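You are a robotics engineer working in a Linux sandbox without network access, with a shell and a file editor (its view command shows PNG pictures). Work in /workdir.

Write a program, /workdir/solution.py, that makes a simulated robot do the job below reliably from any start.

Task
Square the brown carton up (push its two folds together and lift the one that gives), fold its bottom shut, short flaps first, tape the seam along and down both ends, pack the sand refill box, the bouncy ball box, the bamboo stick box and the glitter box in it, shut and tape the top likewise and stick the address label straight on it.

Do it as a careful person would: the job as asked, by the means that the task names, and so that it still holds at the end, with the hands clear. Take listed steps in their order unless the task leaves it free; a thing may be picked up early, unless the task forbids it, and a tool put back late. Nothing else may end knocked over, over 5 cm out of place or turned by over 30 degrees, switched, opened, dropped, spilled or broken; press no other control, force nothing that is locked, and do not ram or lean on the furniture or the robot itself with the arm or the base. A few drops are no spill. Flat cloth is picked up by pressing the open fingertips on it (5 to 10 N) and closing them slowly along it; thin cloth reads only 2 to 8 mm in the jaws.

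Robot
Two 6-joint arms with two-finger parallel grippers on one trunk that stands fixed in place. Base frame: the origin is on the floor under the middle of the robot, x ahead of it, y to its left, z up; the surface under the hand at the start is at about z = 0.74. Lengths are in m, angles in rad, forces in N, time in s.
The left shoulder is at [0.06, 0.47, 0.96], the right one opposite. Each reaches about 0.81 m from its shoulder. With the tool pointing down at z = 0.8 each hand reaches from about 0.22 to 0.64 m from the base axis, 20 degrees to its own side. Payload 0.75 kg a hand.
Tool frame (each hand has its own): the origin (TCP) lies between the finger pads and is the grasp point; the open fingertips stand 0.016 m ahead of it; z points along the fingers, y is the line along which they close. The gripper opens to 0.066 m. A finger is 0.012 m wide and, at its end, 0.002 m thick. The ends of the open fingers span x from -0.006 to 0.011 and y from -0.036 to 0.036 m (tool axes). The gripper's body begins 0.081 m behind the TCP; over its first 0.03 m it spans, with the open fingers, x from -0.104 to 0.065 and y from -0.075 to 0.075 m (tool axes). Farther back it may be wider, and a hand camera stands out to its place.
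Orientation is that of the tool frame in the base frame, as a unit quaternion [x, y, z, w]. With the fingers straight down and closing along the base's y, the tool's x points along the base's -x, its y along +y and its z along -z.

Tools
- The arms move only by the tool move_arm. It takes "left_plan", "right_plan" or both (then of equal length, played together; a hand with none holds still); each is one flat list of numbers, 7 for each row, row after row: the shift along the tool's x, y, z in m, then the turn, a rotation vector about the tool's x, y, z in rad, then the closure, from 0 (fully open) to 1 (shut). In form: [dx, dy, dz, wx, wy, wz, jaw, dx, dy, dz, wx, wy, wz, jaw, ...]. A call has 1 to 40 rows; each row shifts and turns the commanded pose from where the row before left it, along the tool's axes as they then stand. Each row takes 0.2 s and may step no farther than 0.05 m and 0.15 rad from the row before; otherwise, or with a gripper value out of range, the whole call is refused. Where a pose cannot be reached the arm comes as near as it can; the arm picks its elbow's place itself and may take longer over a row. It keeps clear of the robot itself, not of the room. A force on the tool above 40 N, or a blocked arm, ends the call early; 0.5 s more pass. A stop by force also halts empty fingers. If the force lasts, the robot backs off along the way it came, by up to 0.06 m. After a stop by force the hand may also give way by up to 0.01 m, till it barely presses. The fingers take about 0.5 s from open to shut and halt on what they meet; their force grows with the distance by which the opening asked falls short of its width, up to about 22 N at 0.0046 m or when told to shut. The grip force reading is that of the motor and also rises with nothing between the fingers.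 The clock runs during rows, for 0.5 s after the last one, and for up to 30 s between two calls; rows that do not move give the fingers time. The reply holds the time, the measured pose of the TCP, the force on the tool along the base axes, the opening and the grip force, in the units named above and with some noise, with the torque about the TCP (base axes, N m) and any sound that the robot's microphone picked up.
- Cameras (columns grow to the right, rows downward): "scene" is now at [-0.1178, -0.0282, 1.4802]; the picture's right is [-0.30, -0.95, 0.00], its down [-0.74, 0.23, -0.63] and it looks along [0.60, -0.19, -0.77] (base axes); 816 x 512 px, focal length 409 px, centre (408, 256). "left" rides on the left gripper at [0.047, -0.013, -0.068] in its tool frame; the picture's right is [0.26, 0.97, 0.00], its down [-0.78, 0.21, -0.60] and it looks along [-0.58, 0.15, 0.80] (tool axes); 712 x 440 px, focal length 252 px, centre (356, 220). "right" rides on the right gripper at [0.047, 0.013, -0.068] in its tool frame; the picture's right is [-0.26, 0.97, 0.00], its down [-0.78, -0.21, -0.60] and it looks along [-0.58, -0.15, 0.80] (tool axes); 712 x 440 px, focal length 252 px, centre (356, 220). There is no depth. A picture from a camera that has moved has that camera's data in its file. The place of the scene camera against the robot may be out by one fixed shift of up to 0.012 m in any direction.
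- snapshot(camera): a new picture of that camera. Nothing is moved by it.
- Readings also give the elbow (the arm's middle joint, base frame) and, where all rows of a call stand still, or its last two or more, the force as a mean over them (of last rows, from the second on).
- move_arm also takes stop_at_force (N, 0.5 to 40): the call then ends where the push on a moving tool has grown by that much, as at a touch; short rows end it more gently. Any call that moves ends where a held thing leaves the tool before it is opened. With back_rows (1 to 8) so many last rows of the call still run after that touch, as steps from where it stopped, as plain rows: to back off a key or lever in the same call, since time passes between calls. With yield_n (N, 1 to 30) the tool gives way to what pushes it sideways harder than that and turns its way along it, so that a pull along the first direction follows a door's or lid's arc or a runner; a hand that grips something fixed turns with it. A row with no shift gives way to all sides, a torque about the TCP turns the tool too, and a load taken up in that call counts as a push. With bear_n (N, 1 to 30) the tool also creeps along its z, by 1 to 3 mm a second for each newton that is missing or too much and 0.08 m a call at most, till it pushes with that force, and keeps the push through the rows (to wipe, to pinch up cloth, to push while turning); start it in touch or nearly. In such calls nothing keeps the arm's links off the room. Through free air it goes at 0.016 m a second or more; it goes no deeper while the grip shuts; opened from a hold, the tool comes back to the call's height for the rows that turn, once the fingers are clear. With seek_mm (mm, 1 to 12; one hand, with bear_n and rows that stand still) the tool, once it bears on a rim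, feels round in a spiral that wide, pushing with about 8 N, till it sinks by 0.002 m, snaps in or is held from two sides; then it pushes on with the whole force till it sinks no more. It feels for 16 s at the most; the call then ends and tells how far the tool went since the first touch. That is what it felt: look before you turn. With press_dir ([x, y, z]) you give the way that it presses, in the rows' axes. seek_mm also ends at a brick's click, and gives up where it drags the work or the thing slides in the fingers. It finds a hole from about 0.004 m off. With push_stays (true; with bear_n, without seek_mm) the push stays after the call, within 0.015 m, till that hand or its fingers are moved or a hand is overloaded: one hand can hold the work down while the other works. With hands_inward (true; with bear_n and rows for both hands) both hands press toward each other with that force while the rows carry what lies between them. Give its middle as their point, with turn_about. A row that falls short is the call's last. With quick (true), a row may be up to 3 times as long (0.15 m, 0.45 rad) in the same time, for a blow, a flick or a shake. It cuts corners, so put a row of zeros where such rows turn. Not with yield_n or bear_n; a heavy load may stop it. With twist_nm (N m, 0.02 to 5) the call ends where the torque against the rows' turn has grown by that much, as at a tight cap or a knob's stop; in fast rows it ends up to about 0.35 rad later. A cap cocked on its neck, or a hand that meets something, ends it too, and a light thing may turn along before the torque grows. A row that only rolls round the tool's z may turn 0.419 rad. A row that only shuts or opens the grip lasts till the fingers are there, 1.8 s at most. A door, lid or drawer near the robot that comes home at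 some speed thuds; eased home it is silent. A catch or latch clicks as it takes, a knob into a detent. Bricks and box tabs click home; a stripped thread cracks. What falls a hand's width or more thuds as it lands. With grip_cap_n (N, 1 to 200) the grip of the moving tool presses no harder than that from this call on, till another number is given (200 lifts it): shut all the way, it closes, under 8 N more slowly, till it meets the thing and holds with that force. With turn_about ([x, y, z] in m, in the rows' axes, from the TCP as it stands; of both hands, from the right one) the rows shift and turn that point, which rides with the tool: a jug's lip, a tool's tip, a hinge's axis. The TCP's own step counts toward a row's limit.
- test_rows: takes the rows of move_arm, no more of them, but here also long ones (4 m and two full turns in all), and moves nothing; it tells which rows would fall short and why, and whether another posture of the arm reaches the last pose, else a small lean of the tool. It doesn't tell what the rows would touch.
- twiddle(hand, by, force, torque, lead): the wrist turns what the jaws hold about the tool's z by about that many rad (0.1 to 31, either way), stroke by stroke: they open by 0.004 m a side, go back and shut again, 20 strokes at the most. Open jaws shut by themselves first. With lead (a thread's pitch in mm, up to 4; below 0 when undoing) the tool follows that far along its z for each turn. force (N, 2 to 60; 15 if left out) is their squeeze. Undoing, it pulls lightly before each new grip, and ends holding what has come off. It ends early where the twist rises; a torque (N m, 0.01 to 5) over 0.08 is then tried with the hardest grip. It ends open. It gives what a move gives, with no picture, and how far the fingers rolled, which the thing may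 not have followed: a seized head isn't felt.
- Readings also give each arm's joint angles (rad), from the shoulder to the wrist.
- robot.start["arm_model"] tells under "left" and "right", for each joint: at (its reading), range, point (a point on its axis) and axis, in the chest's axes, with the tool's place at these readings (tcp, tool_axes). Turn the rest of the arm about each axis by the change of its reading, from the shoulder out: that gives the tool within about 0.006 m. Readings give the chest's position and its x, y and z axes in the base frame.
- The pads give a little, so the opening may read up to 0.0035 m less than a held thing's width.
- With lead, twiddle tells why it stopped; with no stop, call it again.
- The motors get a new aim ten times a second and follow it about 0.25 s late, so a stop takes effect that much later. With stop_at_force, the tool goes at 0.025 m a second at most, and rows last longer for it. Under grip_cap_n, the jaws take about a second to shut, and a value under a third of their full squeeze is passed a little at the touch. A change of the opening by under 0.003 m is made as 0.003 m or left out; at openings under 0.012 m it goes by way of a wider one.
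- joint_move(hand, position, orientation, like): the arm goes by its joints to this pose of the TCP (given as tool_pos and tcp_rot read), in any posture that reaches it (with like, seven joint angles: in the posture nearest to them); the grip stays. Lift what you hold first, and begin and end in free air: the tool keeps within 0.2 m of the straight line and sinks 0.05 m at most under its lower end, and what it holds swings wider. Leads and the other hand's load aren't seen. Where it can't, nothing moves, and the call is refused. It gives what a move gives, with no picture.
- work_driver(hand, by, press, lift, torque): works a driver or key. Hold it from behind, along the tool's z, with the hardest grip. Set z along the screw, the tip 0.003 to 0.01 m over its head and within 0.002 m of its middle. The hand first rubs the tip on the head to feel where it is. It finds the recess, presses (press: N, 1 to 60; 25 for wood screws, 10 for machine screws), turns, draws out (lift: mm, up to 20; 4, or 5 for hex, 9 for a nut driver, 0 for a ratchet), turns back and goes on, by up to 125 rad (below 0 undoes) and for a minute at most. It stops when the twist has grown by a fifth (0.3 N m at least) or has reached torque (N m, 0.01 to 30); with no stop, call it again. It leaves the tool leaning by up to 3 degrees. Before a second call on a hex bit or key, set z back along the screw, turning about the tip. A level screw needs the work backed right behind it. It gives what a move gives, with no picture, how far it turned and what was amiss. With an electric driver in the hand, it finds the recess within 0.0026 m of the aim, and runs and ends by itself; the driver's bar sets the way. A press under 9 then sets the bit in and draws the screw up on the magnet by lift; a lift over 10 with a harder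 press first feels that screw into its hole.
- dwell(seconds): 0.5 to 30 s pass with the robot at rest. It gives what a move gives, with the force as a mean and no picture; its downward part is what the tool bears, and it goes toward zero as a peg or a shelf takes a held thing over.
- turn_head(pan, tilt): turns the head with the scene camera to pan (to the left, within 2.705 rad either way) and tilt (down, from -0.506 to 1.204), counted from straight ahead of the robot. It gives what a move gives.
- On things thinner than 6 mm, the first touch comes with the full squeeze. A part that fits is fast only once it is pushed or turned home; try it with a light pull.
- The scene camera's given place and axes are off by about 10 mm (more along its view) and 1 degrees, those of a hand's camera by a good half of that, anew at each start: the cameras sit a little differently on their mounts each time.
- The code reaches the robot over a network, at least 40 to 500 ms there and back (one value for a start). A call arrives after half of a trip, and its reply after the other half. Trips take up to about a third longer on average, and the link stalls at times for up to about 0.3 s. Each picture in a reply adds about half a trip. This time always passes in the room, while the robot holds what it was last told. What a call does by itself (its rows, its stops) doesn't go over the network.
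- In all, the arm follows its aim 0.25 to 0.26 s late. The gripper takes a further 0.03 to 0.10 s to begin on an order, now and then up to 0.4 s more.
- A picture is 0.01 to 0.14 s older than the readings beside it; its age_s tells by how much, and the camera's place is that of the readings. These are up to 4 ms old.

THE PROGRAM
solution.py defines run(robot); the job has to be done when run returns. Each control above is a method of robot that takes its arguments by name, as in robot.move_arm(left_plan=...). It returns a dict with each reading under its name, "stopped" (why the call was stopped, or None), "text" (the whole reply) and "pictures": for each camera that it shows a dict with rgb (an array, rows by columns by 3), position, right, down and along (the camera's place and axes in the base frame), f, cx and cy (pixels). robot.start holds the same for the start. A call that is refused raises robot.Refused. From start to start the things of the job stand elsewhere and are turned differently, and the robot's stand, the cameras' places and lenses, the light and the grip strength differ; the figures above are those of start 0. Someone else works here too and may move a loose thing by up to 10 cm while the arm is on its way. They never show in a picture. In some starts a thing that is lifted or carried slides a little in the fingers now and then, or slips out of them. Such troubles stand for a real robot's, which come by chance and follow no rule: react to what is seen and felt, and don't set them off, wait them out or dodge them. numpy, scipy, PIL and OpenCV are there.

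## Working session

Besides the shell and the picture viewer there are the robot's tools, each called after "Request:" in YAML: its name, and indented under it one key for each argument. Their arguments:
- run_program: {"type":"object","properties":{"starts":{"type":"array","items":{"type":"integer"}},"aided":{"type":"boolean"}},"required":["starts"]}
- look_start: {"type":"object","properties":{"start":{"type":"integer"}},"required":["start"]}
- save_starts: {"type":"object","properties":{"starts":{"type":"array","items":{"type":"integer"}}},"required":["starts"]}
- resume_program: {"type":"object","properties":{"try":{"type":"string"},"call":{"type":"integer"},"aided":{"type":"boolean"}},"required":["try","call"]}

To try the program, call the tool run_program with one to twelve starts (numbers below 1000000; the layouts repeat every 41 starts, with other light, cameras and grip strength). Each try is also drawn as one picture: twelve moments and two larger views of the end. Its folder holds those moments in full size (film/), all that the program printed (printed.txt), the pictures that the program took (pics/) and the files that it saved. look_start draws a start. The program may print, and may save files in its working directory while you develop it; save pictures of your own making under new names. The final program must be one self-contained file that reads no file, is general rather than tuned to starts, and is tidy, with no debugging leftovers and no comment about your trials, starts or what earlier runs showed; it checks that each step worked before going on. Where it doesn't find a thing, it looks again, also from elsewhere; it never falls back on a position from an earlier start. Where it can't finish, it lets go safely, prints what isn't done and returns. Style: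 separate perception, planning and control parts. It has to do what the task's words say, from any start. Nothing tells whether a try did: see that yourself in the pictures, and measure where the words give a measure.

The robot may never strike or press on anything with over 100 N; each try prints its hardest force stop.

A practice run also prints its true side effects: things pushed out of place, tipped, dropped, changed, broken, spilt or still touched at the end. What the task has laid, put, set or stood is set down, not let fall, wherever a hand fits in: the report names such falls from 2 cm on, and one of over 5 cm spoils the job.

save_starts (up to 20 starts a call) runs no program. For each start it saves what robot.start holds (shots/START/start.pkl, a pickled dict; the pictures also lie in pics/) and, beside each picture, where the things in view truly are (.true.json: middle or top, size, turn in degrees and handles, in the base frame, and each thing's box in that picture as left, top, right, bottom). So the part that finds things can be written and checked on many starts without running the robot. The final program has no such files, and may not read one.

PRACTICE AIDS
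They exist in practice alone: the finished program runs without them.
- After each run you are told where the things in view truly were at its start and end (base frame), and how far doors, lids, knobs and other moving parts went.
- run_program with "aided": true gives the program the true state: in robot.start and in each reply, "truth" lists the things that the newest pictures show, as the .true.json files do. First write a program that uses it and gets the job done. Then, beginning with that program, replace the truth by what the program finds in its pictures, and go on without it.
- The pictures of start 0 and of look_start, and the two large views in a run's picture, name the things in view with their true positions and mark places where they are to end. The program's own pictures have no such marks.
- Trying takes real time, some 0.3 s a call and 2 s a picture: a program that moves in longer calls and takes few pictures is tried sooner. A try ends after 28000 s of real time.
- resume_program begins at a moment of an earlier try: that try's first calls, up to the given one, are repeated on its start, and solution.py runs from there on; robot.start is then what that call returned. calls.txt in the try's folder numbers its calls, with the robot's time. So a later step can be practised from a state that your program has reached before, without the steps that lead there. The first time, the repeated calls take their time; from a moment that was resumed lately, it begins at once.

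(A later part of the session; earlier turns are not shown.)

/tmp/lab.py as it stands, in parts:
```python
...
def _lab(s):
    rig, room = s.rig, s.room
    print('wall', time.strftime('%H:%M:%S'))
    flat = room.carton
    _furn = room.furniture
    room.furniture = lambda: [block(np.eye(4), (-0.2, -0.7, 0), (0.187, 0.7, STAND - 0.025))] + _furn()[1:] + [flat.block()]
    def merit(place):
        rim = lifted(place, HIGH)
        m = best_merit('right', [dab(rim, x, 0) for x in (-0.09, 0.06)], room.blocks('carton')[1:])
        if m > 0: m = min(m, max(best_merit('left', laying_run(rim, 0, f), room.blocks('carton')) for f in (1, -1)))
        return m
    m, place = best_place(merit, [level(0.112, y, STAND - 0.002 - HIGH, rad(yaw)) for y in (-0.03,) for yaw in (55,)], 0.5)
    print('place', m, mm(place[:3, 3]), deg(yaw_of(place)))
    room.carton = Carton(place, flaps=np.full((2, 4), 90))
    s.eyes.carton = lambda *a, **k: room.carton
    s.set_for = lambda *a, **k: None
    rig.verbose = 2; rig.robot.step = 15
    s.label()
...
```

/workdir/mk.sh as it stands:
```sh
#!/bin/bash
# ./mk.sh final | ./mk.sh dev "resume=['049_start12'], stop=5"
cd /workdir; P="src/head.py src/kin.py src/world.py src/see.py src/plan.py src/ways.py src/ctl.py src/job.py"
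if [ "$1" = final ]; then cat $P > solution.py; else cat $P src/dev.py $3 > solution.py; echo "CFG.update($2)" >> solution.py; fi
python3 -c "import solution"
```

Request:
run_program:
  starts: [1,2]
  aided: true

```text
start 1: the program crashed; ended at 71 s after 32 calls; force stops 0; side effects: none; picture: runs/074_start1/film.png
truly, at the start (base frame, m): brown carton middle [0.392, -0.042, 0.742], turned 16.0 degrees; sand refill box middle [0.378, 0.294, 0.758], turned -153.0 degrees; brown carton inside top [0.405, -0.085, 0.813], turned 16.0 degrees; bouncy ball box middle [0.498, 0.274, 0.757], turned 30.0 degrees; bamboo stick box middle [0.333, 0.202, 0.755], turned -85.0 degrees; glitter box middle [0.5, 0.183, 0.756], turned -91.0 degrees; address label middle [0.611, 0.226, 0.815], turned -83.0 degrees; brown carton left wall middle [0.363, -0.051, 0.748], turned to 2.0 degrees (shut 90.0, open 0.0); brown carton left bottom flap middle [0.386, -0.13, 0.748], turned to 0.0 degrees (shut 90.0, open 0.0); brown carton left top flap middle [0.341, 0.029, 0.748], turned to 0.0 degrees (shut 90.0, open 0.0); brown carton front bottom flap middle [0.416, -0.125, 0.742], turned to 0.0 degrees (shut 90.0, open 0.0); brown carton front top flap middle [0.369, 0.041, 0.742], turned to 0.0 degrees (shut 90.0, open 0.0); brown carton back wall middle [0.527, -0.004, 0.751], turned to 178.0 degrees (shut 90.0, open 0.0); brown carton back bottom flap middle [0.551, -0.087, 0.751], turned to 0.0 degrees (shut 90.0, open 0.0); brown carton back top flap middle [0.503, 0.079, 0.751], turned to 0.0 degrees (shut 90.0, open 0.0); label feeder middle [0.637, 0.229, 0.777], turned -83.0 degrees
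truly, at the end (base frame, m): brown carton middle [0.392, -0.042, 0.742], turned 16.0 degrees; sand refill box middle [0.378, 0.294, 0.758], turned -153.0 degrees; brown carton inside top [0.405, -0.085, 0.813], turned 16.0 degrees; bouncy ball box middle [0.498, 0.274, 0.757], turned 30.0 degrees; bamboo stick box middle [0.333, 0.202, 0.755], turned -85.0 degrees; glitter box middle [0.5, 0.183, 0.756], turned -91.0 degrees; address label middle [0.611, 0.226, 0.815], turned -83.0 degrees; label feeder middle [0.637, 0.229, 0.777], turned -83.0 degrees; brown carton back top flap middle [0.503, 0.079, 0.751], turned to 0.0 degrees (shut 90.0, open 0.0); brown carton back wall middle [0.527, -0.004, 0.751], turned to 178.0 degrees (shut 90.0, open 0.0); brown carton front top flap middle [0.369, 0.041, 0.742], turned to 0.0 degrees (shut 90.0, open 0.0); brown carton left top flap middle [0.341, 0.029, 0.748], turned to 0.0 degrees (shut 90.0, open 0.0); brown carton left wall middle [0.363, -0.051, 0.748], turned to 2.0 degrees (shut 90.0, open 0.0); brown carton back bottom flap middle [0.551, -0.087, 0.751], turned to 0.0 degrees (shut 90.0, open 0.0); red tape gun middle [0.472, -0.375, 0.769], turned -18.0 degrees; brown carton front bottom flap middle [0.416, -0.125, 0.742], turned to 0.0 degrees (shut 90.0, open 0.0)
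truly, parts that move: brown carton left wall turns from 90 (shut) to 0 (open) degrees: 2 at the start, 2 to 2 on the way, 2 at the end; brown carton left bottom flap turns from 90 (shut) to 0 (open) degrees: 0 at the start, 0 to 0 on the way, 0 at the end; brown carton left top flap turns from 90 (shut) to 0 (open) degrees: 0 at the start, 0 to 0 on the way, 0 at the end; brown carton front bottom flap turns from 90 (shut) to 0 (open) degrees: 0 at the start, 0 to 0 on the way, 0 at the end; brown carton front top flap turns from 90 (shut) to 0 (open) degrees: 0 at the start, 0 to 0 on the way, 0 at the end; brown carton back wall turns from 90 (shut) to 0 (open) degrees: 178 at the start, 178 to 178 on the way, 178 at the end; brown carton back bottom flap turns from 90 (shut) to 0 (open) degrees: 0 at the start, 0 to 0 on the way, 0 at the end; brown carton back top flap turns from 90 (shut) to 0 (open) degrees: 0 at the start, 0 to 0 on the way, 0 at the end
Traceback (most recent call last):
  File "solution.py", line 2712, in run
    if job.attempt(logged): return
       ~~~~~~~~~~~^^^^^^^^
  File "solution.py", line 2735, in _att
    try: return step()
                ~~~~^^
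  File "solution.py", line 2709, in logged
    try: step()
         ~~~~^^
  File "solution.py", line 2732, in _lab
    s.label()
    ~~~~~~~^^
  File "solution.py", line 2359, in label
    yaw, pitch, flip = self.reach(("feeder",), left=peeling_options(room, room.carton.rim()))["left"]
                       ~~~~~~~~~~^^^^^^^^^^^^^^^^^^^^^^^^^^^^^^^^^^^^^^^^^^^^^^^^^^^^^^^^^^^^
  File "solution.py", line 1872, in reach
    return self.rig.begin(self.room.blocks(), self.room.blocks(*touching), options, rest)
           ~~~~~~~~~~~~~~^^^^^^^^^^^^^^^^^^^^^^^^^^^^^^^^^^^^^^^^^^^^^^^^^^^^^^^^^^^^^^^^
  File "solution.py", line 1765, in begin
    self.travel(blocks, **goals)
    ~~~~~~~~~~~^^^^^^^^^^^^^^^^^
  File "solution.py", line 1742, in travel
    return self._unhindered(self.play(**paths))
                            ~~~~~~~~~^^^^^^^^^
  File "solution.py", line 2740, in _pic_play
    r = _play2(s, *a, **k)
  File "solution.py", line 2678, in _logged_play
    o = s.robot.snapshot(camera='scene'); c = true_carton(o['truth'], False, np.pi / 2); extra = describe(c) if c else ''
  File "solution.py", line 2551, in call
    with open('looks.pkl', 'ab') as f: pickle.dump(rec, f)
                                       ~~~~~~~~~~~^^^^^^^^
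AttributeError: Can't get local object '_lab.<locals>.<lambda>'

start 2: the program crashed; ended at 70 s after 33 calls; force stops 0; side effects: none; picture: runs/074_start2/film.png
truly, at the start (base frame, m): brown carton middle [0.412, -0.105, 0.742], turned -88.0 degrees; sand refill box middle [0.318, 0.062, 0.758], turned -174.0 degrees; brown carton inside top [0.367, -0.106, 0.813], turned -88.0 degrees; bouncy ball box middle [0.434, 0.172, 0.757], turned -14.0 degrees; bamboo stick box middle [0.302, 0.164, 0.755], turned -118.0 degrees; glitter box middle [0.577, -0.014, 0.756], turned 128.0 degrees; address label middle [0.59, 0.136, 0.815], turned -58.0 degrees; brown carton left bottom flap middle [0.328, -0.078, 0.748], turned to 0.0 degrees (shut 90.0, open 0.0); brown carton front bottom flap middle [0.325, -0.108, 0.742], turned to 0.0 degrees (shut 90.0, open 0.0); brown carton back bottom flap middle [0.331, -0.248, 0.751], turned to 0.0 degrees (shut 90.0, open 0.0); brown carton left wall middle [0.41, -0.074, 0.748], turned to 2.0 degrees (shut 90.0, open 0.0); brown carton back wall middle [0.418, -0.244, 0.751], turned to 178.0 degrees (shut 90.0, open 0.0); brown carton left top flap middle [0.493, -0.071, 0.748], turned to 0.0 degrees (shut 90.0, open 0.0); label feeder middle [0.612, 0.149, 0.777], turned -58.0 degrees; brown carton front top flap middle [0.498, -0.101, 0.742], turned to 0.0 degrees (shut 90.0, open 0.0); brown carton back top flap middle [0.504, -0.241, 0.751], turned to 0.0 degrees (shut 90.0, open 0.0)
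truly, at the end (base frame, m): brown carton middle [0.412, -0.105, 0.742], turned -88.0 degrees; sand refill box middle [0.318, 0.062, 0.758], turned -174.0 degrees; brown carton inside top [0.367, -0.106, 0.813], turned -88.0 degrees; bouncy ball box middle [0.434, 0.172, 0.757], turned -14.0 degrees; bamboo stick box middle [0.302, 0.164, 0.755], turned -118.0 degrees; glitter box middle [0.577, -0.014, 0.756], turned 128.0 degrees; address label middle [0.59, 0.136, 0.815], turned -58.0 degrees; label feeder middle [0.612, 0.149, 0.777], turned -58.0 degrees; brown carton left top flap middle [0.493, -0.071, 0.748], turned to 0.0 degrees (shut 90.0, open 0.0); brown carton left wall middle [0.41, -0.074, 0.748], turned to 2.0 degrees (shut 90.0, open 0.0); brown carton front top flap middle [0.498, -0.101, 0.742], turned to 0.0 degrees (shut 90.0, open 0.0); brown carton left bottom flap middle [0.328, -0.078, 0.748], turned to 0.0 degrees (shut 90.0, open 0.0); brown carton front bottom flap middle [0.325, -0.108, 0.742], turned to 0.0 degrees (shut 90.0, open 0.0); brown carton back top flap middle [0.504, -0.241, 0.751], turned to 0.0 degrees (shut 90.0, open 0.0); brown carton back wall middle [0.418, -0.244, 0.751], turned to 178.0 degrees (shut 90.0, open 0.0); carton leaflet middle [0.757, -0.185, 0.873], turned -85.0 degrees
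truly, parts that move: brown carton left bottom flap turns from 90 (shut) to 0 (open) degrees: 0 at the start, 0 to 0 on the way, 0 at the end; brown carton front bottom flap turns from 90 (shut) to 0 (open) degrees: 0 at the start, 0 to 0 on the way, 0 at the end; brown carton back bottom flap turns from 90 (shut) to 0 (open) degrees: 0 at the start, 0 to 0 on the way, 0 at the end; brown carton left wall turns from 90 (shut) to 0 (open) degrees: 2 at the start, 2 to 2 on the way, 2 at the end; brown carton back wall turns from 90 (shut) to 0 (open) degrees: 178 at the start, 178 to 178 on the way, 178 at the end; brown carton left top flap turns from 90 (shut) to 0 (open) degrees: 0 at the start, 0 to 0 on the way, 0 at the end; brown carton front top flap turns from 90 (shut) to 0 (open) degrees: 0 at the start, 0 to 0 on the way, 0 at the end; brown carton back top flap turns from 90 (shut) to 0 (open) degrees: 0 at the start, 0 to 0 on the way, 0 at the end
Traceback (most recent call last):
  File "solution.py", line 2712, in run
    if job.attempt(logged): return
       ~~~~~~~~~~~^^^^^^^^
  File "solution.py", line 2735, in _att
    try: return step()
                ~~~~^^
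  File "solution.py", line 2709, in logged
    try: step()
         ~~~~^^
  File "solution.py", line 2732, in _lab
    s.label()
    ~~~~~~~^^
  File "solution.py", line 2359, in label
    yaw, pitch, flip = self.reach(("feeder",), left=peeling_options(room, room.carton.rim()))["left"]
                       ~~~~~~~~~~^^^^^^^^^^^^^^^^^^^^^^^^^^^^^^^^^^^^^^^^^^^^^^^^^^^^^^^^^^^^
  File "solution.py", line 1872, in reach
    return self.rig.begin(self.room.blocks(), self.room.blocks(*touching), options, rest)
           ~~~~~~~~~~~~~~^^^^^^^^^^^^^^^^^^^^^^^^^^^^^^^^^^^^^^^^^^^^^^^^^^^^^^^^^^^^^^^^
  File "solution.py", line 1765, in begin
    self.travel(blocks, **goals)
    ~~~~~~~~~~~^^^^^^^^^^^^^^^^^
  File "solution.py", line 1742, in travel
    return self._unhindered(self.play(**paths))
                            ~~~~~~~~~^^^^^^^^^
  File "solution.py", line 2740, in _pic_play
    r = _play2(s, *a, **k)
  File "solution.py", line 2678, in _logged_play
    o = s.robot.snapshot(camera='scene'); c = true_carton(o['truth'], False, np.pi / 2); extra = describe(c) if c else ''
  File "solution.py", line 2551, in call
    with open('looks.pkl', 'ab') as f: pickle.dump(rec, f)
                                       ~~~~~~~~~~~^^^^^^^^
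AttributeError: Can't get local object '_lab.<locals>.<lambda>'
```

Request:
run_program:
  starts: [5]
  aided: true

```text
start 5: the program crashed; ended at 80 s after 32 calls; force stops 0; side effects: none; picture: runs/075_start5/film.png
truly, at the start (base frame, m): sand refill box middle [0.356, 0.199, 0.758], turned -84.0 degrees; brown carton inside top [0.422, -0.098, 0.813], turned -90.0 degrees; bouncy ball box middle [0.48, 0.163, 0.757], turned -62.0 degrees; bamboo stick box middle [0.339, 0.077, 0.755], turned -88.0 degrees; glitter box middle [0.504, 0.064, 0.756], turned 82.0 degrees; address label middle [0.656, 0.109, 0.815], turned -90.0 degrees; brown carton back bottom flap middle [0.379, -0.238, 0.751], turned to 0.0 degrees (shut 90.0, open 0.0); brown carton front bottom flap middle [0.38, -0.098, 0.742], turned to 0.0 degrees (shut 90.0, open 0.0); brown carton left bottom flap middle [0.384, -0.068, 0.748], turned to 0.0 degrees (shut 90.0, open 0.0); brown carton back wall middle [0.465, -0.239, 0.751], turned to 178.0 degrees (shut 90.0, open 0.0); brown carton left wall middle [0.466, -0.069, 0.748], turned to 2.0 degrees (shut 90.0, open 0.0); brown carton back top flap middle [0.551, -0.239, 0.751], turned to 0.0 degrees (shut 90.0, open 0.0); brown carton front top flap middle [0.552, -0.099, 0.742], turned to 0.0 degrees (shut 90.0, open 0.0); brown carton left top flap middle [0.549, -0.069, 0.748], turned to 0.0 degrees (shut 90.0, open 0.0); red tape gun middle [0.443, -0.426, 0.769], turned 16.0 degrees; label feeder middle [0.682, 0.109, 0.777], turned -90.0 degrees
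truly, at the end (base frame, m): brown carton middle [0.466, -0.099, 0.742], turned -90.0 degrees; sand refill box middle [0.356, 0.199, 0.758], turned -84.0 degrees; brown carton inside top [0.422, -0.098, 0.813], turned -90.0 degrees; bouncy ball box middle [0.48, 0.163, 0.757], turned -62.0 degrees; bamboo stick box middle [0.339, 0.077, 0.755], turned -88.0 degrees; glitter box middle [0.504, 0.064, 0.756], turned 82.0 degrees; address label middle [0.656, 0.109, 0.815], turned -90.0 degrees; label feeder middle [0.682, 0.109, 0.777], turned -90.0 degrees; brown carton left top flap middle [0.549, -0.069, 0.748], turned to 0.0 degrees (shut 90.0, open 0.0); brown carton left wall middle [0.466, -0.069, 0.748], turned to 2.0 degrees (shut 90.0, open 0.0); brown carton front top flap middle [0.552, -0.099, 0.742], turned to 0.0 degrees (shut 90.0, open 0.0); brown carton left bottom flap middle [0.384, -0.068, 0.748], turned to 0.0 degrees (shut 90.0, open 0.0); brown carton front bottom flap middle [0.38, -0.098, 0.742], turned to 0.0 degrees (shut 90.0, open 0.0); brown carton back top flap middle [0.551, -0.239, 0.751], turned to 0.0 degrees (shut 90.0, open 0.0); brown carton back wall middle [0.465, -0.239, 0.751], turned to 178.0 degrees (shut 90.0, open 0.0); brown carton back bottom flap middle [0.379, -0.238, 0.751], turned to 0.0 degrees (shut 90.0, open 0.0)
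truly, parts that move: brown carton back bottom flap turns from 90 (shut) to 0 (open) degrees: 0 at the start, 0 to 0 on the way, 0 at the end; brown carton front bottom flap turns from 90 (shut) to 0 (open) degrees: 0 at the start, 0 to 0 on the way, 0 at the end; brown carton left bottom flap turns from 90 (shut) to 0 (open) degrees: 0 at the start, 0 to 0 on the way, 0 at the end; brown carton back wall turns from 90 (shut) to 0 (open) degrees: 178 at the start, 178 to 178 on the way, 178 at the end; brown carton left wall turns from 90 (shut) to 0 (open) degrees: 2 at the start, 2 to 2 on the way, 2 at the end; brown carton back top flap turns from 90 (shut) to 0 (open) degrees: 0 at the start, 0 to 0 on the way, 0 at the end; brown carton front top flap turns from 90 (shut) to 0 (open) degrees: 0 at the start, 0 to 0 on the way, 0 at the end; brown carton left top flap turns from 90 (shut) to 0 (open) degrees: 0 at the start, 0 to 0 on the way, 0 at the end
Traceback (most recent call last):
  File "solution.py", line 2712, in run
    if job.attempt(logged): return
       ~~~~~~~~~~~^^^^^^^^
  File "solution.py", line 2735, in _att
    try: return step()
                ~~~~^^
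  File "solution.py", line 2709, in logged
    try: step()
         ~~~~^^
  File "solution.py", line 2732, in _lab
    s.label()
    ~~~~~~~^^
  File "solution.py", line 2359, in label
    yaw, pitch, flip = self.reach(("feeder",), left=peeling_options(room, room.carton.rim()))["left"]
                       ~~~~~~~~~~^^^^^^^^^^^^^^^^^^^^^^^^^^^^^^^^^^^^^^^^^^^^^^^^^^^^^^^^^^^^
  File "solution.py", line 1872, in reach
    return self.rig.begin(self.room.blocks(), self.room.blocks(*touching), options, rest)
           ~~~~~~~~~~~~~~^^^^^^^^^^^^^^^^^^^^^^^^^^^^^^^^^^^^^^^^^^^^^^^^^^^^^^^^^^^^^^^^
  File "solution.py", line 1765, in begin
    self.travel(blocks, **goals)
    ~~~~~~~~~~~^^^^^^^^^^^^^^^^^
  File "solution.py", line 1742, in travel
    return self._unhindered(self.play(**paths))
                            ~~~~~~~~~^^^^^^^^^
  File "solution.py", line 2740, in _pic_play
    r = _play2(s, *a, **k)
  File "solution.py", line 2678, in _logged_play
    o = s.robot.snapshot(camera='scene'); c = true_carton(o['truth'], False, np.pi / 2); extra = describe(c) if c else ''
  File "solution.py", line 2551, in call
    with open('looks.pkl', 'ab') as f: pickle.dump(rec, f)
                                       ~~~~~~~~~~~^^^^^^^^
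AttributeError: Can't get local object '_lab.<locals>.<lambda>'
```

```bash
cd /workdir; grep wall runs/07[45]*/log.txt | grep -v brown; cut -c1-220 runs/074_start1/log.txt
```

```text
runs/074_start1/log.txt:wall 04:32:08
runs/074_start2/log.txt:wall 04:32:14
runs/075_start5/log.txt:wall 04:34:07
## 0 look round: t0 call 0 pics 0 real 0
survey sllllllrrrrrrs [13 -3 2 -46 -16 -5 1 1 -5 3 4 2 -1 -2 -0 6 -5 40 5 -4 8 -5 -4 -2 3 6 2 4 4 -13] [252 672 360] at[462 -24 746] yaw-164 up0.00 th2 fl[0 0 0 0]
  err [3 -1 -0]-0.1 [3 1 0]-0.7 [1 -2 0]0.5 [3 -1 0]-0.8 [2 -3 0]-0.9 [3 -2 0]0.5 [3 -1 0]-0.5
## 1 label: t60 call 30 pics 14 real 71
wall 04:32:08
place 0.3809217150294317 [112 -30 780] 55.0
```

```bash
cd /workdir; sed -i 's/_furn = room.furniture/_f = room.furniture(); _furn = lambda: _f/; s/room.furniture = lambda: /Room.furniture = lambda r: /' /tmp/lab.py; ./mk.sh dev "truth=True" /tmp/lab.py; timeout 200 python3 mock.py 2 2>&1 | tail -5;  ./mk.sh dev "watch=600" /tmp/lab.py
```

```text
2 t 62 1:wall 04:34:37 | 1:place 0.3809217150294317 [112 -30 780] 55.0 | 1:low merit {'left': 0.41, 'right': 1.0}
```

Request:
run_program:
  starts: [1,2]
  aided: true

```text
start 1: the program ran to its end; ended at 130 s after 88 calls; force stops 0; side effects: order label is still touched; order label does not stay where it was left; picture: runs/076_start1/film.png
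truly, at the start (base frame, m): brown carton middle [0.392, -0.042, 0.742], turned 16.0 degrees; sand refill box middle [0.378, 0.294, 0.758], turned -153.0 degrees; brown carton inside top [0.405, -0.085, 0.813], turned 16.0 degrees; bouncy ball box middle [0.498, 0.274, 0.757], turned 30.0 degrees; bamboo stick box middle [0.333, 0.202, 0.755], turned -85.0 degrees; glitter box middle [0.5, 0.183, 0.756], turned -91.0 degrees; address label middle [0.611, 0.226, 0.815], turned -83.0 degrees; brown carton left wall middle [0.363, -0.051, 0.748], turned to 2.0 degrees (shut 90.0, open 0.0); brown carton left bottom flap middle [0.386, -0.13, 0.748], turned to 0.0 degrees (shut 90.0, open 0.0); brown carton left top flap middle [0.341, 0.029, 0.748], turned to 0.0 degrees (shut 90.0, open 0.0); brown carton front bottom flap middle [0.416, -0.125, 0.742], turned to 0.0 degrees (shut 90.0, open 0.0); brown carton front top flap middle [0.369, 0.041, 0.742], turned to 0.0 degrees (shut 90.0, open 0.0); brown carton back wall middle [0.527, -0.004, 0.751], turned to 178.0 degrees (shut 90.0, open 0.0); brown carton back bottom flap middle [0.551, -0.087, 0.751], turned to 0.0 degrees (shut 90.0, open 0.0); brown carton back top flap middle [0.503, 0.079, 0.751], turned to 0.0 degrees (shut 90.0, open 0.0); label feeder middle [0.637, 0.229, 0.777], turned -83.0 degrees
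truly, at the end (base frame, m): brown carton middle [0.392, -0.042, 0.742], turned 16.0 degrees; sand refill box middle [0.378, 0.294, 0.758], turned -153.0 degrees; brown carton inside top [0.405, -0.085, 0.813], turned 16.0 degrees; bouncy ball box middle [0.498, 0.274, 0.757], turned 30.0 degrees; bamboo stick box middle [0.333, 0.202, 0.755], turned -85.0 degrees; glitter box middle [0.5, 0.183, 0.756], turned -91.0 degrees; address label middle [0.408, 0.273, 1.115], turned -165.0 degrees; yellow face cloth middle [0.511, -0.625, 0.755], its own corners [[0.469, -0.623, 0.742], [0.468, -0.734, 0.745], [0.561, -0.734, 0.743], [0.6, -0.589, 0.743]], 47% lying open; red tape gun middle [0.472, -0.375, 0.769], turned -18.0 degrees
truly, parts that move: brown carton left wall turns from 90 (shut) to 0 (open) degrees: 2 at the start, 2 to 2 on the way, 2 at the end; brown carton left bottom flap turns from 90 (shut) to 0 (open) degrees: 0 at the start, 0 to 0 on the way, 0 at the end; brown carton left top flap turns from 90 (shut) to 0 (open) degrees: 0 at the start, 0 to 0 on the way, 0 at the end; brown carton front bottom flap turns from 90 (shut) to 0 (open) degrees: 0 at the start, 0 to 0 on the way, 0 at the end; brown carton front top flap turns from 90 (shut) to 0 (open) degrees: 0 at the start, 0 to 0 on the way, 0 at the end; brown carton back wall turns from 90 (shut) to 0 (open) degrees: 178 at the start, 178 to 178 on the way, 178 at the end; brown carton back bottom flap turns from 90 (shut) to 0 (open) degrees: 0 at the start, 0 to 0 on the way, 0 at the end; brown carton back top flap turns from 90 (shut) to 0 (open) degrees: 0 at the start, 0 to 0 on the way, 0 at the end

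start 2: the program ran to its end; ended at 126 s after 88 calls; force stops 0; side effects: order label is still touched; picture: runs/076_start2/film.png
truly, at the start (base frame, m): brown carton middle [0.412, -0.105, 0.742], turned -88.0 degrees; sand refill box middle [0.318, 0.062, 0.758], turned -174.0 degrees; brown carton inside top [0.367, -0.106, 0.813], turned -88.0 degrees; bouncy ball box middle [0.434, 0.172, 0.757], turned -14.0 degrees; bamboo stick box middle [0.302, 0.164, 0.755], turned -118.0 degrees; glitter box middle [0.577, -0.014, 0.756], turned 128.0 degrees; address label middle [0.59, 0.136, 0.815], turned -58.0 degrees; brown carton left bottom flap middle [0.328, -0.078, 0.748], turned to 0.0 degrees (shut 90.0, open 0.0); brown carton front bottom flap middle [0.325, -0.108, 0.742], turned to 0.0 degrees (shut 90.0, open 0.0); brown carton back bottom flap middle [0.331, -0.248, 0.751], turned to 0.0 degrees (shut 90.0, open 0.0); brown carton left wall middle [0.41, -0.074, 0.748], turned to 2.0 degrees (shut 90.0, open 0.0); brown carton back wall middle [0.418, -0.244, 0.751], turned to 178.0 degrees (shut 90.0, open 0.0); brown carton left top flap middle [0.493, -0.071, 0.748], turned to 0.0 degrees (shut 90.0, open 0.0); label feeder middle [0.612, 0.149, 0.777], turned -58.0 degrees; brown carton front top flap middle [0.498, -0.101, 0.742], turned to 0.0 degrees (shut 90.0, open 0.0); brown carton back top flap middle [0.504, -0.241, 0.751], turned to 0.0 degrees (shut 90.0, open 0.0)
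truly, at the end (base frame, m): brown carton middle [0.412, -0.105, 0.742], turned -88.0 degrees; sand refill box middle [0.318, 0.062, 0.758], turned -174.0 degrees; brown carton inside top [0.367, -0.106, 0.813], turned -88.0 degrees; bouncy ball box middle [0.434, 0.172, 0.757], turned -14.0 degrees; bamboo stick box middle [0.302, 0.164, 0.755], turned -118.0 degrees; glitter box middle [0.577, -0.014, 0.756], turned 128.0 degrees; address label middle [0.345, 0.264, 1.064], turned -165.0 degrees; red tape gun middle [0.444, -0.443, 0.769], turned 6.0 degrees; yellow face cloth middle [0.461, -0.725, 0.755], its own corners [[0.419, -0.723, 0.742], [0.418, -0.834, 0.745], [0.511, -0.834, 0.743], [0.55, -0.689, 0.743]], 47% lying open; brown carton right wall middle [0.419, -0.275, 0.744], turned to 2.0 degrees (shut 90.0, open 0.0); brown carton right bottom flap middle [0.336, -0.278, 0.744], turned to -0.0 degrees (shut 90.0, open 0.0); brown carton right top flap middle [0.501, -0.271, 0.744], turned to -0.0 degrees (shut 90.0, open 0.0); brown carton back wall middle [0.418, -0.244, 0.751], turned to 178.0 degrees (shut 90.0, open 0.0); brown carton back bottom flap middle [0.331, -0.248, 0.751], turned to 0.0 degrees (shut 90.0, open 0.0)
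truly, parts that move: brown carton left bottom flap turns from 90 (shut) to 0 (open) degrees: 0 at the start, 0 to 0 on the way, 0 at the end; brown carton front bottom flap turns from 90 (shut) to 0 (open) degrees: 0 at the start, 0 to 0 on the way, 0 at the end; brown carton back bottom flap turns from 90 (shut) to 0 (open) degrees: 0 at the start, 0 to 0 on the way, 0 at the end; brown carton left wall turns from 90 (shut) to 0 (open) degrees: 2 at the start, 2 to 2 on the way, 2 at the end; brown carton back wall turns from 90 (shut) to 0 (open) degrees: 178 at the start, 178 to 178 on the way, 178 at the end; brown carton left top flap turns from 90 (shut) to 0 (open) degrees: 0 at the start, 0 to 0 on the way, 0 at the end; brown carton front top flap turns from 90 (shut) to 0 (open) degrees: 0 at the start, 0 to 0 on the way, 0 at the end; brown carton back top flap turns from 90 (shut) to 0 (open) degrees: 0 at the start, 0 to 0 on the way, 0 at the end
```

```bash
cd /workdir; for s in 1 2; do tail -n +6 runs/076_start$s/log.txt | cut -c1-220; done
```

```text
place 0.3809217150294317 [112 -30 780] 55.0
  t69.3 l[521 213 826]e[-1 1 -1]F[-7 6 4]o30 r[453 -447 1088]e[-3 -1 -5]F[-6 -0 -1]o54 [([0.611, 0.226, 0.815], -83.0, 0, [0.076, 0.114, 0.0])]
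t69 sl 0.1s sup0.90 label moved [2 0 0]-0.0 err [3 -3 0]0.4
  t71.2 l[542 216 816]e[-1 2 1]F[-8 6 5]o30 r[453 -447 1088]e[-3 -1 -5]F[-6 -1 -1]o54 [([0.611, 0.226, 0.815], -83.0, 0, [0.076, 0.114, 0.0])]
  t72.7 l[544 214 815]e[1 -0 -0]F[-7 8 5]o30 r[453 -446 1088]e[-2 -1 -5]F[-4 0 -2]o54 [([0.611, 0.226, 0.815], -83.0, 0, [0.076, 0.114, 0.0])]
  t74.9 l[571 218 813]e[0 0 -2]F[-10 6 4]o30 r[453 -446 1088]e[-2 -1 -5]F[-4 -1 -1]o54 [([0.611, 0.226, 0.815], -83.0, 0, [0.076, 0.114, 0.0])]
  t76.7 l[571 218 815]e[0 -0 -0]F[-14 8 9]o6 r[453 -446 1088]e[-2 -1 -5]F[-4 1 1]o54 [([0.611, 0.226, 0.816], -83.0, 0, [0.076, 0.114, 0.0])]
  t81.1 l[467 205 919]e[-1 -0 -6]F[4 -3 -6]o0 r[453 -446 1088]e[-2 -1 -5]F[-4 1 -0]o54 [([0.496, 0.211, 0.887], -83.0, 45, [0.076, 0.114, 0.0])]
  t91.5 l[128 -6 945]e[-1 -1 -6]F[1 -2 4]o0 r[453 -446 1088]e[-2 -1 -5]F[-3 0 -0]o54 [([0.103, -0.034, 0.924], 144.0, 30, [0.076, 0.114, 0.0])]
  t97.2 l[128 -5 944]e[-1 -0 -7]F[-0 0 3]o0 r[61 -105 891]e[0 -1 0]F[0 -0 5]o54 [([0.103, -0.033, 0.922], 144.0, 32, [0.076, 0.114, 0.0])]
  t98.6 l[128 -5 943]e[-1 -0 -8]F[-0 -0 3]o0 r[61 -105 890]e[0 -1 -1]F[-0 -0 4]o54 [([0.103, -0.033, 0.921], 144.0, 32, [0.076, 0.114, 0.0])]
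  t100.0 l[131 -6 947]e[1 -0 -3]F[5 -10 -7]o0 r[62 -102 891]e[1 1 0]F[-2 -0 -6]o54 [([0.106, -0.034, 0.927], 145.0, 30, [0.076, 0.114, 0.0])]
  t101.6 l[131 -6 951]e[2 -0 0]F[-2 1 -7]o0 r[62 -102 892]e[1 2 1]F[1 4 -7]o54 [([0.106, -0.034, 0.93], 145.0, 31, [0.076, 0.114, 0.0])]
  t107.0 l[144 11 847]e[2 -3 7]F[-2 2 -2]o0 r[60 -101 893]e[-0 2 2]F[1 4 -6]o54 [([0.116, -0.022, 0.844], 144.0, 0, [0.076, 0.114, 0.0])]
   t110.1 ["right hand out of reach, approached as far as the arm can: row 9 (row 9: the arm would meet the robot's body; short by 0.012 m and 0.0 rad)"]
  t110.1 l[145 10 847]e[2 -3 7]F[1 -2 -3]o0 r[98 -54 840]e[3 1 13]F[-1 0 5]o54 [([0.116, -0.022, 0.844], 144.0, 1, [0.076, 0.114, 0.0])]
  t111.7 l[145 10 847]e[3 -3 7]F[-0 -2 -4]o13 r[98 -54 840]e[3 0 13]F[-2 -0 5]o54 [([0.118, -0.021, 0.841], 144.0, 8, [0.076, 0.114, 0.0])]
  t115.1 l[190 81 898]e[1 0 1]F[4 -7 -7]o13 r[98 -55 839]e[3 -0 12]F[0 -1 3]o54 [([0.168, 0.058, 0.867], 145.0, 38, [0.076, 0.114, 0.0])]
  t122.6 l[190 82 899]e[1 2 1]F[4 -5 -5]o13 r[89 -64 857]e[1 -0 14]F[2 0 -8]o54 [([0.168, 0.059, 0.867], 145.0, 38, [0.076, 0.114, 0.0])]
  t124.1 l[190 82 899]e[1 2 2]F[3 -5 -6]o13 r[84 -70 913]e[0 1 12]F[0 2 -7]o54 [([0.168, 0.059, 0.867], 145.0, 38, [0.076, 0.114, 0.0])]
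  t129.0 l[383 298 1143]e[-3 1 -1]F[8 -2 2]o13 r[427 -527 1076]e[0 1 6]F[10 2 2]o54 [([0.408, 0.273, 1.116], -165.0, 51, [0.076, 0.114, 0.0])]
t129 s label on False true [418 -69 284]50.0 tilt 51
!! TROUBLE t129 label the label is not on the carton ['label:2380']
place 0.3809217150294317 [112 -30 780] 55.0
  t70.0 l[511 92 828]e[-1 2 1]F[-7 12 5]o30 r[422 -625 1165]e[-1 -0 -5]F[5 -0 1]o54 [([0.59, 0.136, 0.815], -58.0, 0, [0.076, 0.114, 0.0])]
t70 sl 0.1s sup0.93 label moved [1 2 0]0.2 err [1 4 0]0.2
  t71.7 l[528 102 816]e[-2 -0 1]F[-8 10 6]o30 r[422 -625 1164]e[-1 -0 -5]F[6 -1 1]o54 [([0.59, 0.136, 0.815], -58.0, 0, [0.076, 0.114, 0.0])]
  t72.8 l[530 102 815]e[1 -0 0]F[-9 13 5]o30 r[422 -626 1164]e[-1 -0 -5]F[6 -1 2]o54 [([0.59, 0.136, 0.815], -58.0, 0, [0.076, 0.114, 0.0])]
  t74.6 l[553 116 813]e[-0 -1 -2]F[-10 10 5]o30 r[421 -626 1164]e[-1 -0 -5]F[6 -1 0]o54 [([0.59, 0.136, 0.815], -58.0, 0, [0.076, 0.114, 0.0])]
  t76.1 l[554 117 815]e[1 -0 0]F[-14 11 8]o4 r[421 -626 1164]e[-1 -1 -5]F[5 -1 1]o54 [([0.59, 0.136, 0.817], -58.0, 0, [0.076, 0.114, 0.0])]
  t80.2 l[466 63 922]e[0 1 -3]F[-1 1 -6]o0 r[421 -626 1164]e[-2 -1 -6]F[5 -0 0]o54 [([0.493, 0.079, 0.895], -61.0, 38, [0.076, 0.114, 0.0])]
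  t89.0 l[132 -5 953]e[2 0 2]F[2 -2 4]o0 r[420 -626 1165]e[-2 -1 -5]F[2 1 -1]o54 [([0.101, -0.04, 0.927], 142.0, 33, [0.076, 0.114, 0.0])]
  t96.1 l[132 -5 950]e[3 1 -1]F[-1 1 4]o0 r[62 -104 891]e[1 -1 -0]F[0 1 6]o54 [([0.1, -0.041, 0.927], 142.0, 31, [0.076, 0.114, 0.0])]
  t97.2 l[132 -4 950]e[3 1 -1]F[-1 1 2]o0 r[62 -105 890]e[1 -1 -2]F[-1 0 6]o54 [([0.1, -0.041, 0.926], 142.0, 31, [0.076, 0.114, 0.0])]
  t98.4 l[129 -7 951]e[-1 -1 -0]F[8 -10 -5]o0 r[62 -105 890]e[2 -1 -1]F[-1 1 -7]o54 [([0.097, -0.043, 0.928], 143.0, 30, [0.076, 0.114, 0.0])]
  t99.4 l[129 -5 952]e[-0 0 1]F[6 -10 -4]o0 r[62 -103 892]e[2 1 1]F[-0 -0 -6]o54 [([0.097, -0.041, 0.929], 142.0, 30, [0.076, 0.114, 0.0])]
  t104.6 l[141 10 850]e[-1 -4 10]F[7 -7 1]o0 r[62 -101 894]e[1 3 3]F[-0 1 -4]o54 [([0.104, -0.03, 0.847], 140.0, 11, [0.076, 0.114, 0.0])]
   t107.3 ["right hand out of reach, approached as far as the arm can: row 9 (row 9: the arm would meet the robot's body; short by 0.012 m and 0.0 rad)"]
  t107.3 l[141 10 850]e[-1 -4 10]F[4 -8 1]o0 r[98 -53 841]e[3 1 14]F[-1 1 5]o54 [([0.104, -0.03, 0.847], 140.0, 11, [0.076, 0.114, 0.0])]
  t109.6 l[141 9 851]e[-2 -4 11]F[-3 4 0]o13 r[98 -54 841]e[3 1 14]F[-0 -0 6]o54 [([0.107, -0.029, 0.844], 142.0, 10, [0.076, 0.114, 0.0])]
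  t112.9 l[208 60 898]e[-2 -1 1]F[-2 1 -8]o13 r[98 -54 840]e[3 1 13]F[-1 -1 4]o54 [([0.182, 0.027, 0.866], 145.0, 36, [0.076, 0.114, 0.0])]
  t120.0 l[210 59 901]e[0 -1 3]F[0 -2 -6]o13 r[90 -62 859]e[2 3 16]F[1 -0 -8]o54 [([0.184, 0.026, 0.867], 145.0, 38, [0.076, 0.114, 0.0])]
  t121.2 l[210 59 901]e[0 -1 4]F[1 -2 -6]o13 r[84 -67 916]e[1 3 15]F[1 1 -8]o54 [([0.184, 0.027, 0.868], 145.0, 38, [0.076, 0.114, 0.0])]
  t125.8 l[322 297 1095]e[-1 1 -2]F[10 0 5]o13 r[427 -527 1080]e[1 1 11]F[9 1 5]o54 [([0.345, 0.264, 1.064], -165.0, 49, [0.076, 0.114, 0.0])]
t126 s label on False true [374 -22 233]50.0 tilt 48
!! TROUBLE t126 label the label is not on the carton ['label:2380']
```

```bash
cd /workdir; wc -l src/*.py; cat /tmp/lab.py; ls runs | tail -8; grep -n "def \|^class " src/job.py
```

```text
   266 src/ctl.py
   228 src/dev.py
    19 src/head.py
   673 src/job.py
   167 src/kin.py
   131 src/plan.py
   608 src/see.py
   487 src/ways.py
   134 src/world.py
  2713 total
_steps = Job.steps
def _lab(s):
    rig, room = s.rig, s.room
    print('wall', time.strftime('%H:%M:%S'))
    flat = room.carton
    _f = room.furniture(); _furn = lambda: _f
    Room.furniture = lambda r: [block(np.eye(4), (-0.2, -0.7, 0), (0.187, 0.7, STAND - 0.025))] + _furn()[1:] + [flat.block()]
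    def merit(place):
        rim = lifted(place, HIGH)
        m = best_merit('right', [dab(rim, x, 0) for x in (-0.09, 0.06)], room.blocks('carton')[1:])
        if m > 0: m = min(m, max(best_merit('left', laying_run(rim, 0, f), room.blocks('carton')) for f in (1, -1)))
        return m
    m, place = best_place(merit, [level(0.112, y, STAND - 0.002 - HIGH, rad(yaw)) for y in (-0.03,) for yaw in (55,)], 0.5)
    print('place', m, mm(place[:3, 3]), deg(yaw_of(place)))
    room.carton = Carton(place, flaps=np.full((2, 4), 90))
    s.eyes.carton = lambda *a, **k: room.carton
    s.set_for = lambda *a, **k: None
    rig.verbose = 2; rig.robot.step = 15
    s.label()
Job.steps = lambda s: [_steps(s)[0], ('label', partial(_lab, s))]
def _att(s, step):
    try: return step()
    except s.troubles as why: return why
Job.attempt = _att
_play2 = Rig.play
def _pic_play(s, *a, **k):
    r = _play2(s, *a, **k)
    if s.verbose > 1 and not MOCK: s.robot.snapshot(camera='left')
    return r
Rig.play = _pic_play
073_start7
073_start8
073_start9
074_start1
074_start2
075_start5
076_start1
076_start2
5:def near(A, B, distance=0.02, angle=0.2):
10:class Job:
11:    def __init__(self, robot):
16:    def steps(self):
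17:        def shutting(end):
26:    def attempt(self, step):
37:    def let_go(self):
54:    def stand_back(self):
57:    def reach(self, touching, stay=False, **options):
62:    def reach_carton(self, options_for, touching=("carton",)):
72:    def reach_runs(self, runs_for, touching=("carton",)):
73:        def options_for(carton):
77:    def look_round(self):
82:    def move_box(self, name, hands, grips_of, spots, touching=(), rise=0.08):
106:        def holding():
131:    def nudge_box(self, name, grips, spots):
150:    def park_boxes(self):
166:    def pack(self):
185:    def place_flat(self):
209:    def squeeze(self, higher):
217:        def tips():
233:        def rising(skew, share):
257:    def bend_over(self, seconds):
266:        def swing(skews, *pushes):
285:    def square_up(self):
302:    def carry(self, clamps_for):
308:        def options_for(carton):
322:    def place_for(self, merit_of, preferred, height, spans=(0.012, 0.02, 4), enough=0.6):
328:    def set_for(self, merit_of, preferred, least=0.25, **search):
340:    def stand_up(self):
355:    def turn_over(self):
368:    def spread_flaps(self):
392:    def fold_short_flaps(self):
410:    def fold_long_flaps(self):
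416:        def options(carton):
451:    def holds_gun(self):
454:    def take_gun(self):
478:    def put_gun_back(self):
498:    def return_gun(self):
508:    def tape(self):
542:    def label(self):
571:class Taping:
577:    def __init__(self, rig, rim, grip):
585:    def where(self):
588:    def holding(self, down, against=0.0):
591:    def bear(self, force):
598:    def roll(self, *keys, step=0.006):
615:    def up_first_wall(self):
629:    def onto_top(self):
640:    def along_top(self):
649:    def down_last_wall(self):
661:    def tear_off(self):
665:def run(robot):
```

```bash
cd /workdir; grep -n -i "label" src/*.py | head -80
```

```text
src/dev.py:54:def true_label(t):
src/dev.py:86:        room.feeder = true_label(s.seen['address label']); room.table_front, room.leaflet_front, room.table_left = BOUNDS(n)
src/dev.py:100:    def label_on(s, rim): return np.eye(4)
src/dev.py:143:        if T: print('  err', err(r.carton.ground(), true_carton(T.values()).ground()), *[err(A, f(T[k])) for k, A, f in (('red tape gun', r.gun, true_gun), ('address label', r.feeder, true_label)) if k in T], *[err(b.frame, true_box(T[k]).frame, np.pi) for k, b in r.boxes.items() if k in T])
src/dev.py:147:    def label_on(s, rim):
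src/dev.py:148:        s.fresh(); r = RealEyes.label_on(s, rim); t = s.now.get('address label')
src/dev.py:149:        print('t%.0f' % s.robot.t, s.cams, 'label on', r is not None and err(r, np.eye(4), np.pi), 'true', t and err(inv(rim) @ true_label(t), np.eye(4), np.pi) + ' tilt %s' % t.get('tilt')); return r
src/dev.py:173:        s.fresh(); old = s.room.feeder; g = RealEyes.feeder(s); print(s.head(), 'label moved', err(g, old), 'err', 'address label' in s.now and err(g, true_label(s.now['address label']))); return g
src/dev.py:194:            if s.robot.step == 15: extra = [(t['centre'], t['yaw'], t['tilt'], t['size']) for t in o['truth'] if t['name'] == 'address label']
src/head.py:1:"""Erects, tapes, packs, shuts and labels a carton with two arms.
src/job.py:24:                ("stick the label on", self.label), ("take the hands away", self.stand_back)]
src/job.py:540:    # the label
src/job.py:542:    def label(self):
src/job.py:544:        self.set_for(labelling_merit, LABELLING_PLACE, 0.35, spans=(0.02, 0.02, 10))
src/job.py:567:        if self.eyes.label_on(self.eyes.carton().rim()) is None:
src/job.py:568:            raise Trouble("the label is not on the carton")
src/job.py:673:    print("The carton is packed, taped and labelled.")
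src/see.py:330:def label_model(frame):
src/see.py:331:    corners = CORNERS[None, ::2] * LABEL_HALF
src/see.py:439:def find_label(views):
src/see.py:440:    merit, model = found(views, partial(label_model, pose(LABEL_Z * EZ)), "white", LABEL_Z, yaws_to(180, 20), 6,
src/see.py:480:        room.carton, room.gun, room.feeder = (things.get(name) for name in ("carton", "gun", "label"))
src/see.py:485:        finders = {"carton": find_flat_carton, "gun": find_gun, "label": find_label,
src/see.py:594:        self.room.feeder = self.followed("label", self.views_of(old[:3, 3]), [label_model(old)], find_label).thing()
src/see.py:597:    def label_on(self, rim):
src/see.py:598:        """The label's frame in that of the carton's top, or None if it does not lie there."""
src/see.py:601:        model = label_model(top).search(views[:1], places, yaw_of(top) + vec(-0.3, 0, 0.3)).fit(views, (10, 6, 4))
src/ways.py:10:PACKING_PLACE, LABELLING_PLACE = level(0.38, -0.085, TABLE, rad(105)), level(0.37, -0.16, TABLE, rad(125))
src/ways.py:458:    """From before the label's overhanging end, onto it, and away with it."""
src/ways.py:460:    return [feeder @ at((x - LABEL_HALF[0], 0, z), pinching(yaw, pitch, flip)) for x, z in keys]
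src/ways.py:464:    """The hand that lays the label along the seam, its free end first."""
src/ways.py:469:LABEL_PINCHES = list(product((0, -20, 20, -40, -55), (25, 32), (1, -1)))
src/ways.py:474:    return [(kind, peeling_run(room.feeder, *kind)) for kind in LABEL_PINCHES
src/ways.py:478:def labelling_merit(room, place):
src/world.py:13:LABEL_HALF, LABEL_Z = vec(0.057, 0.038, 0), 0.815
```

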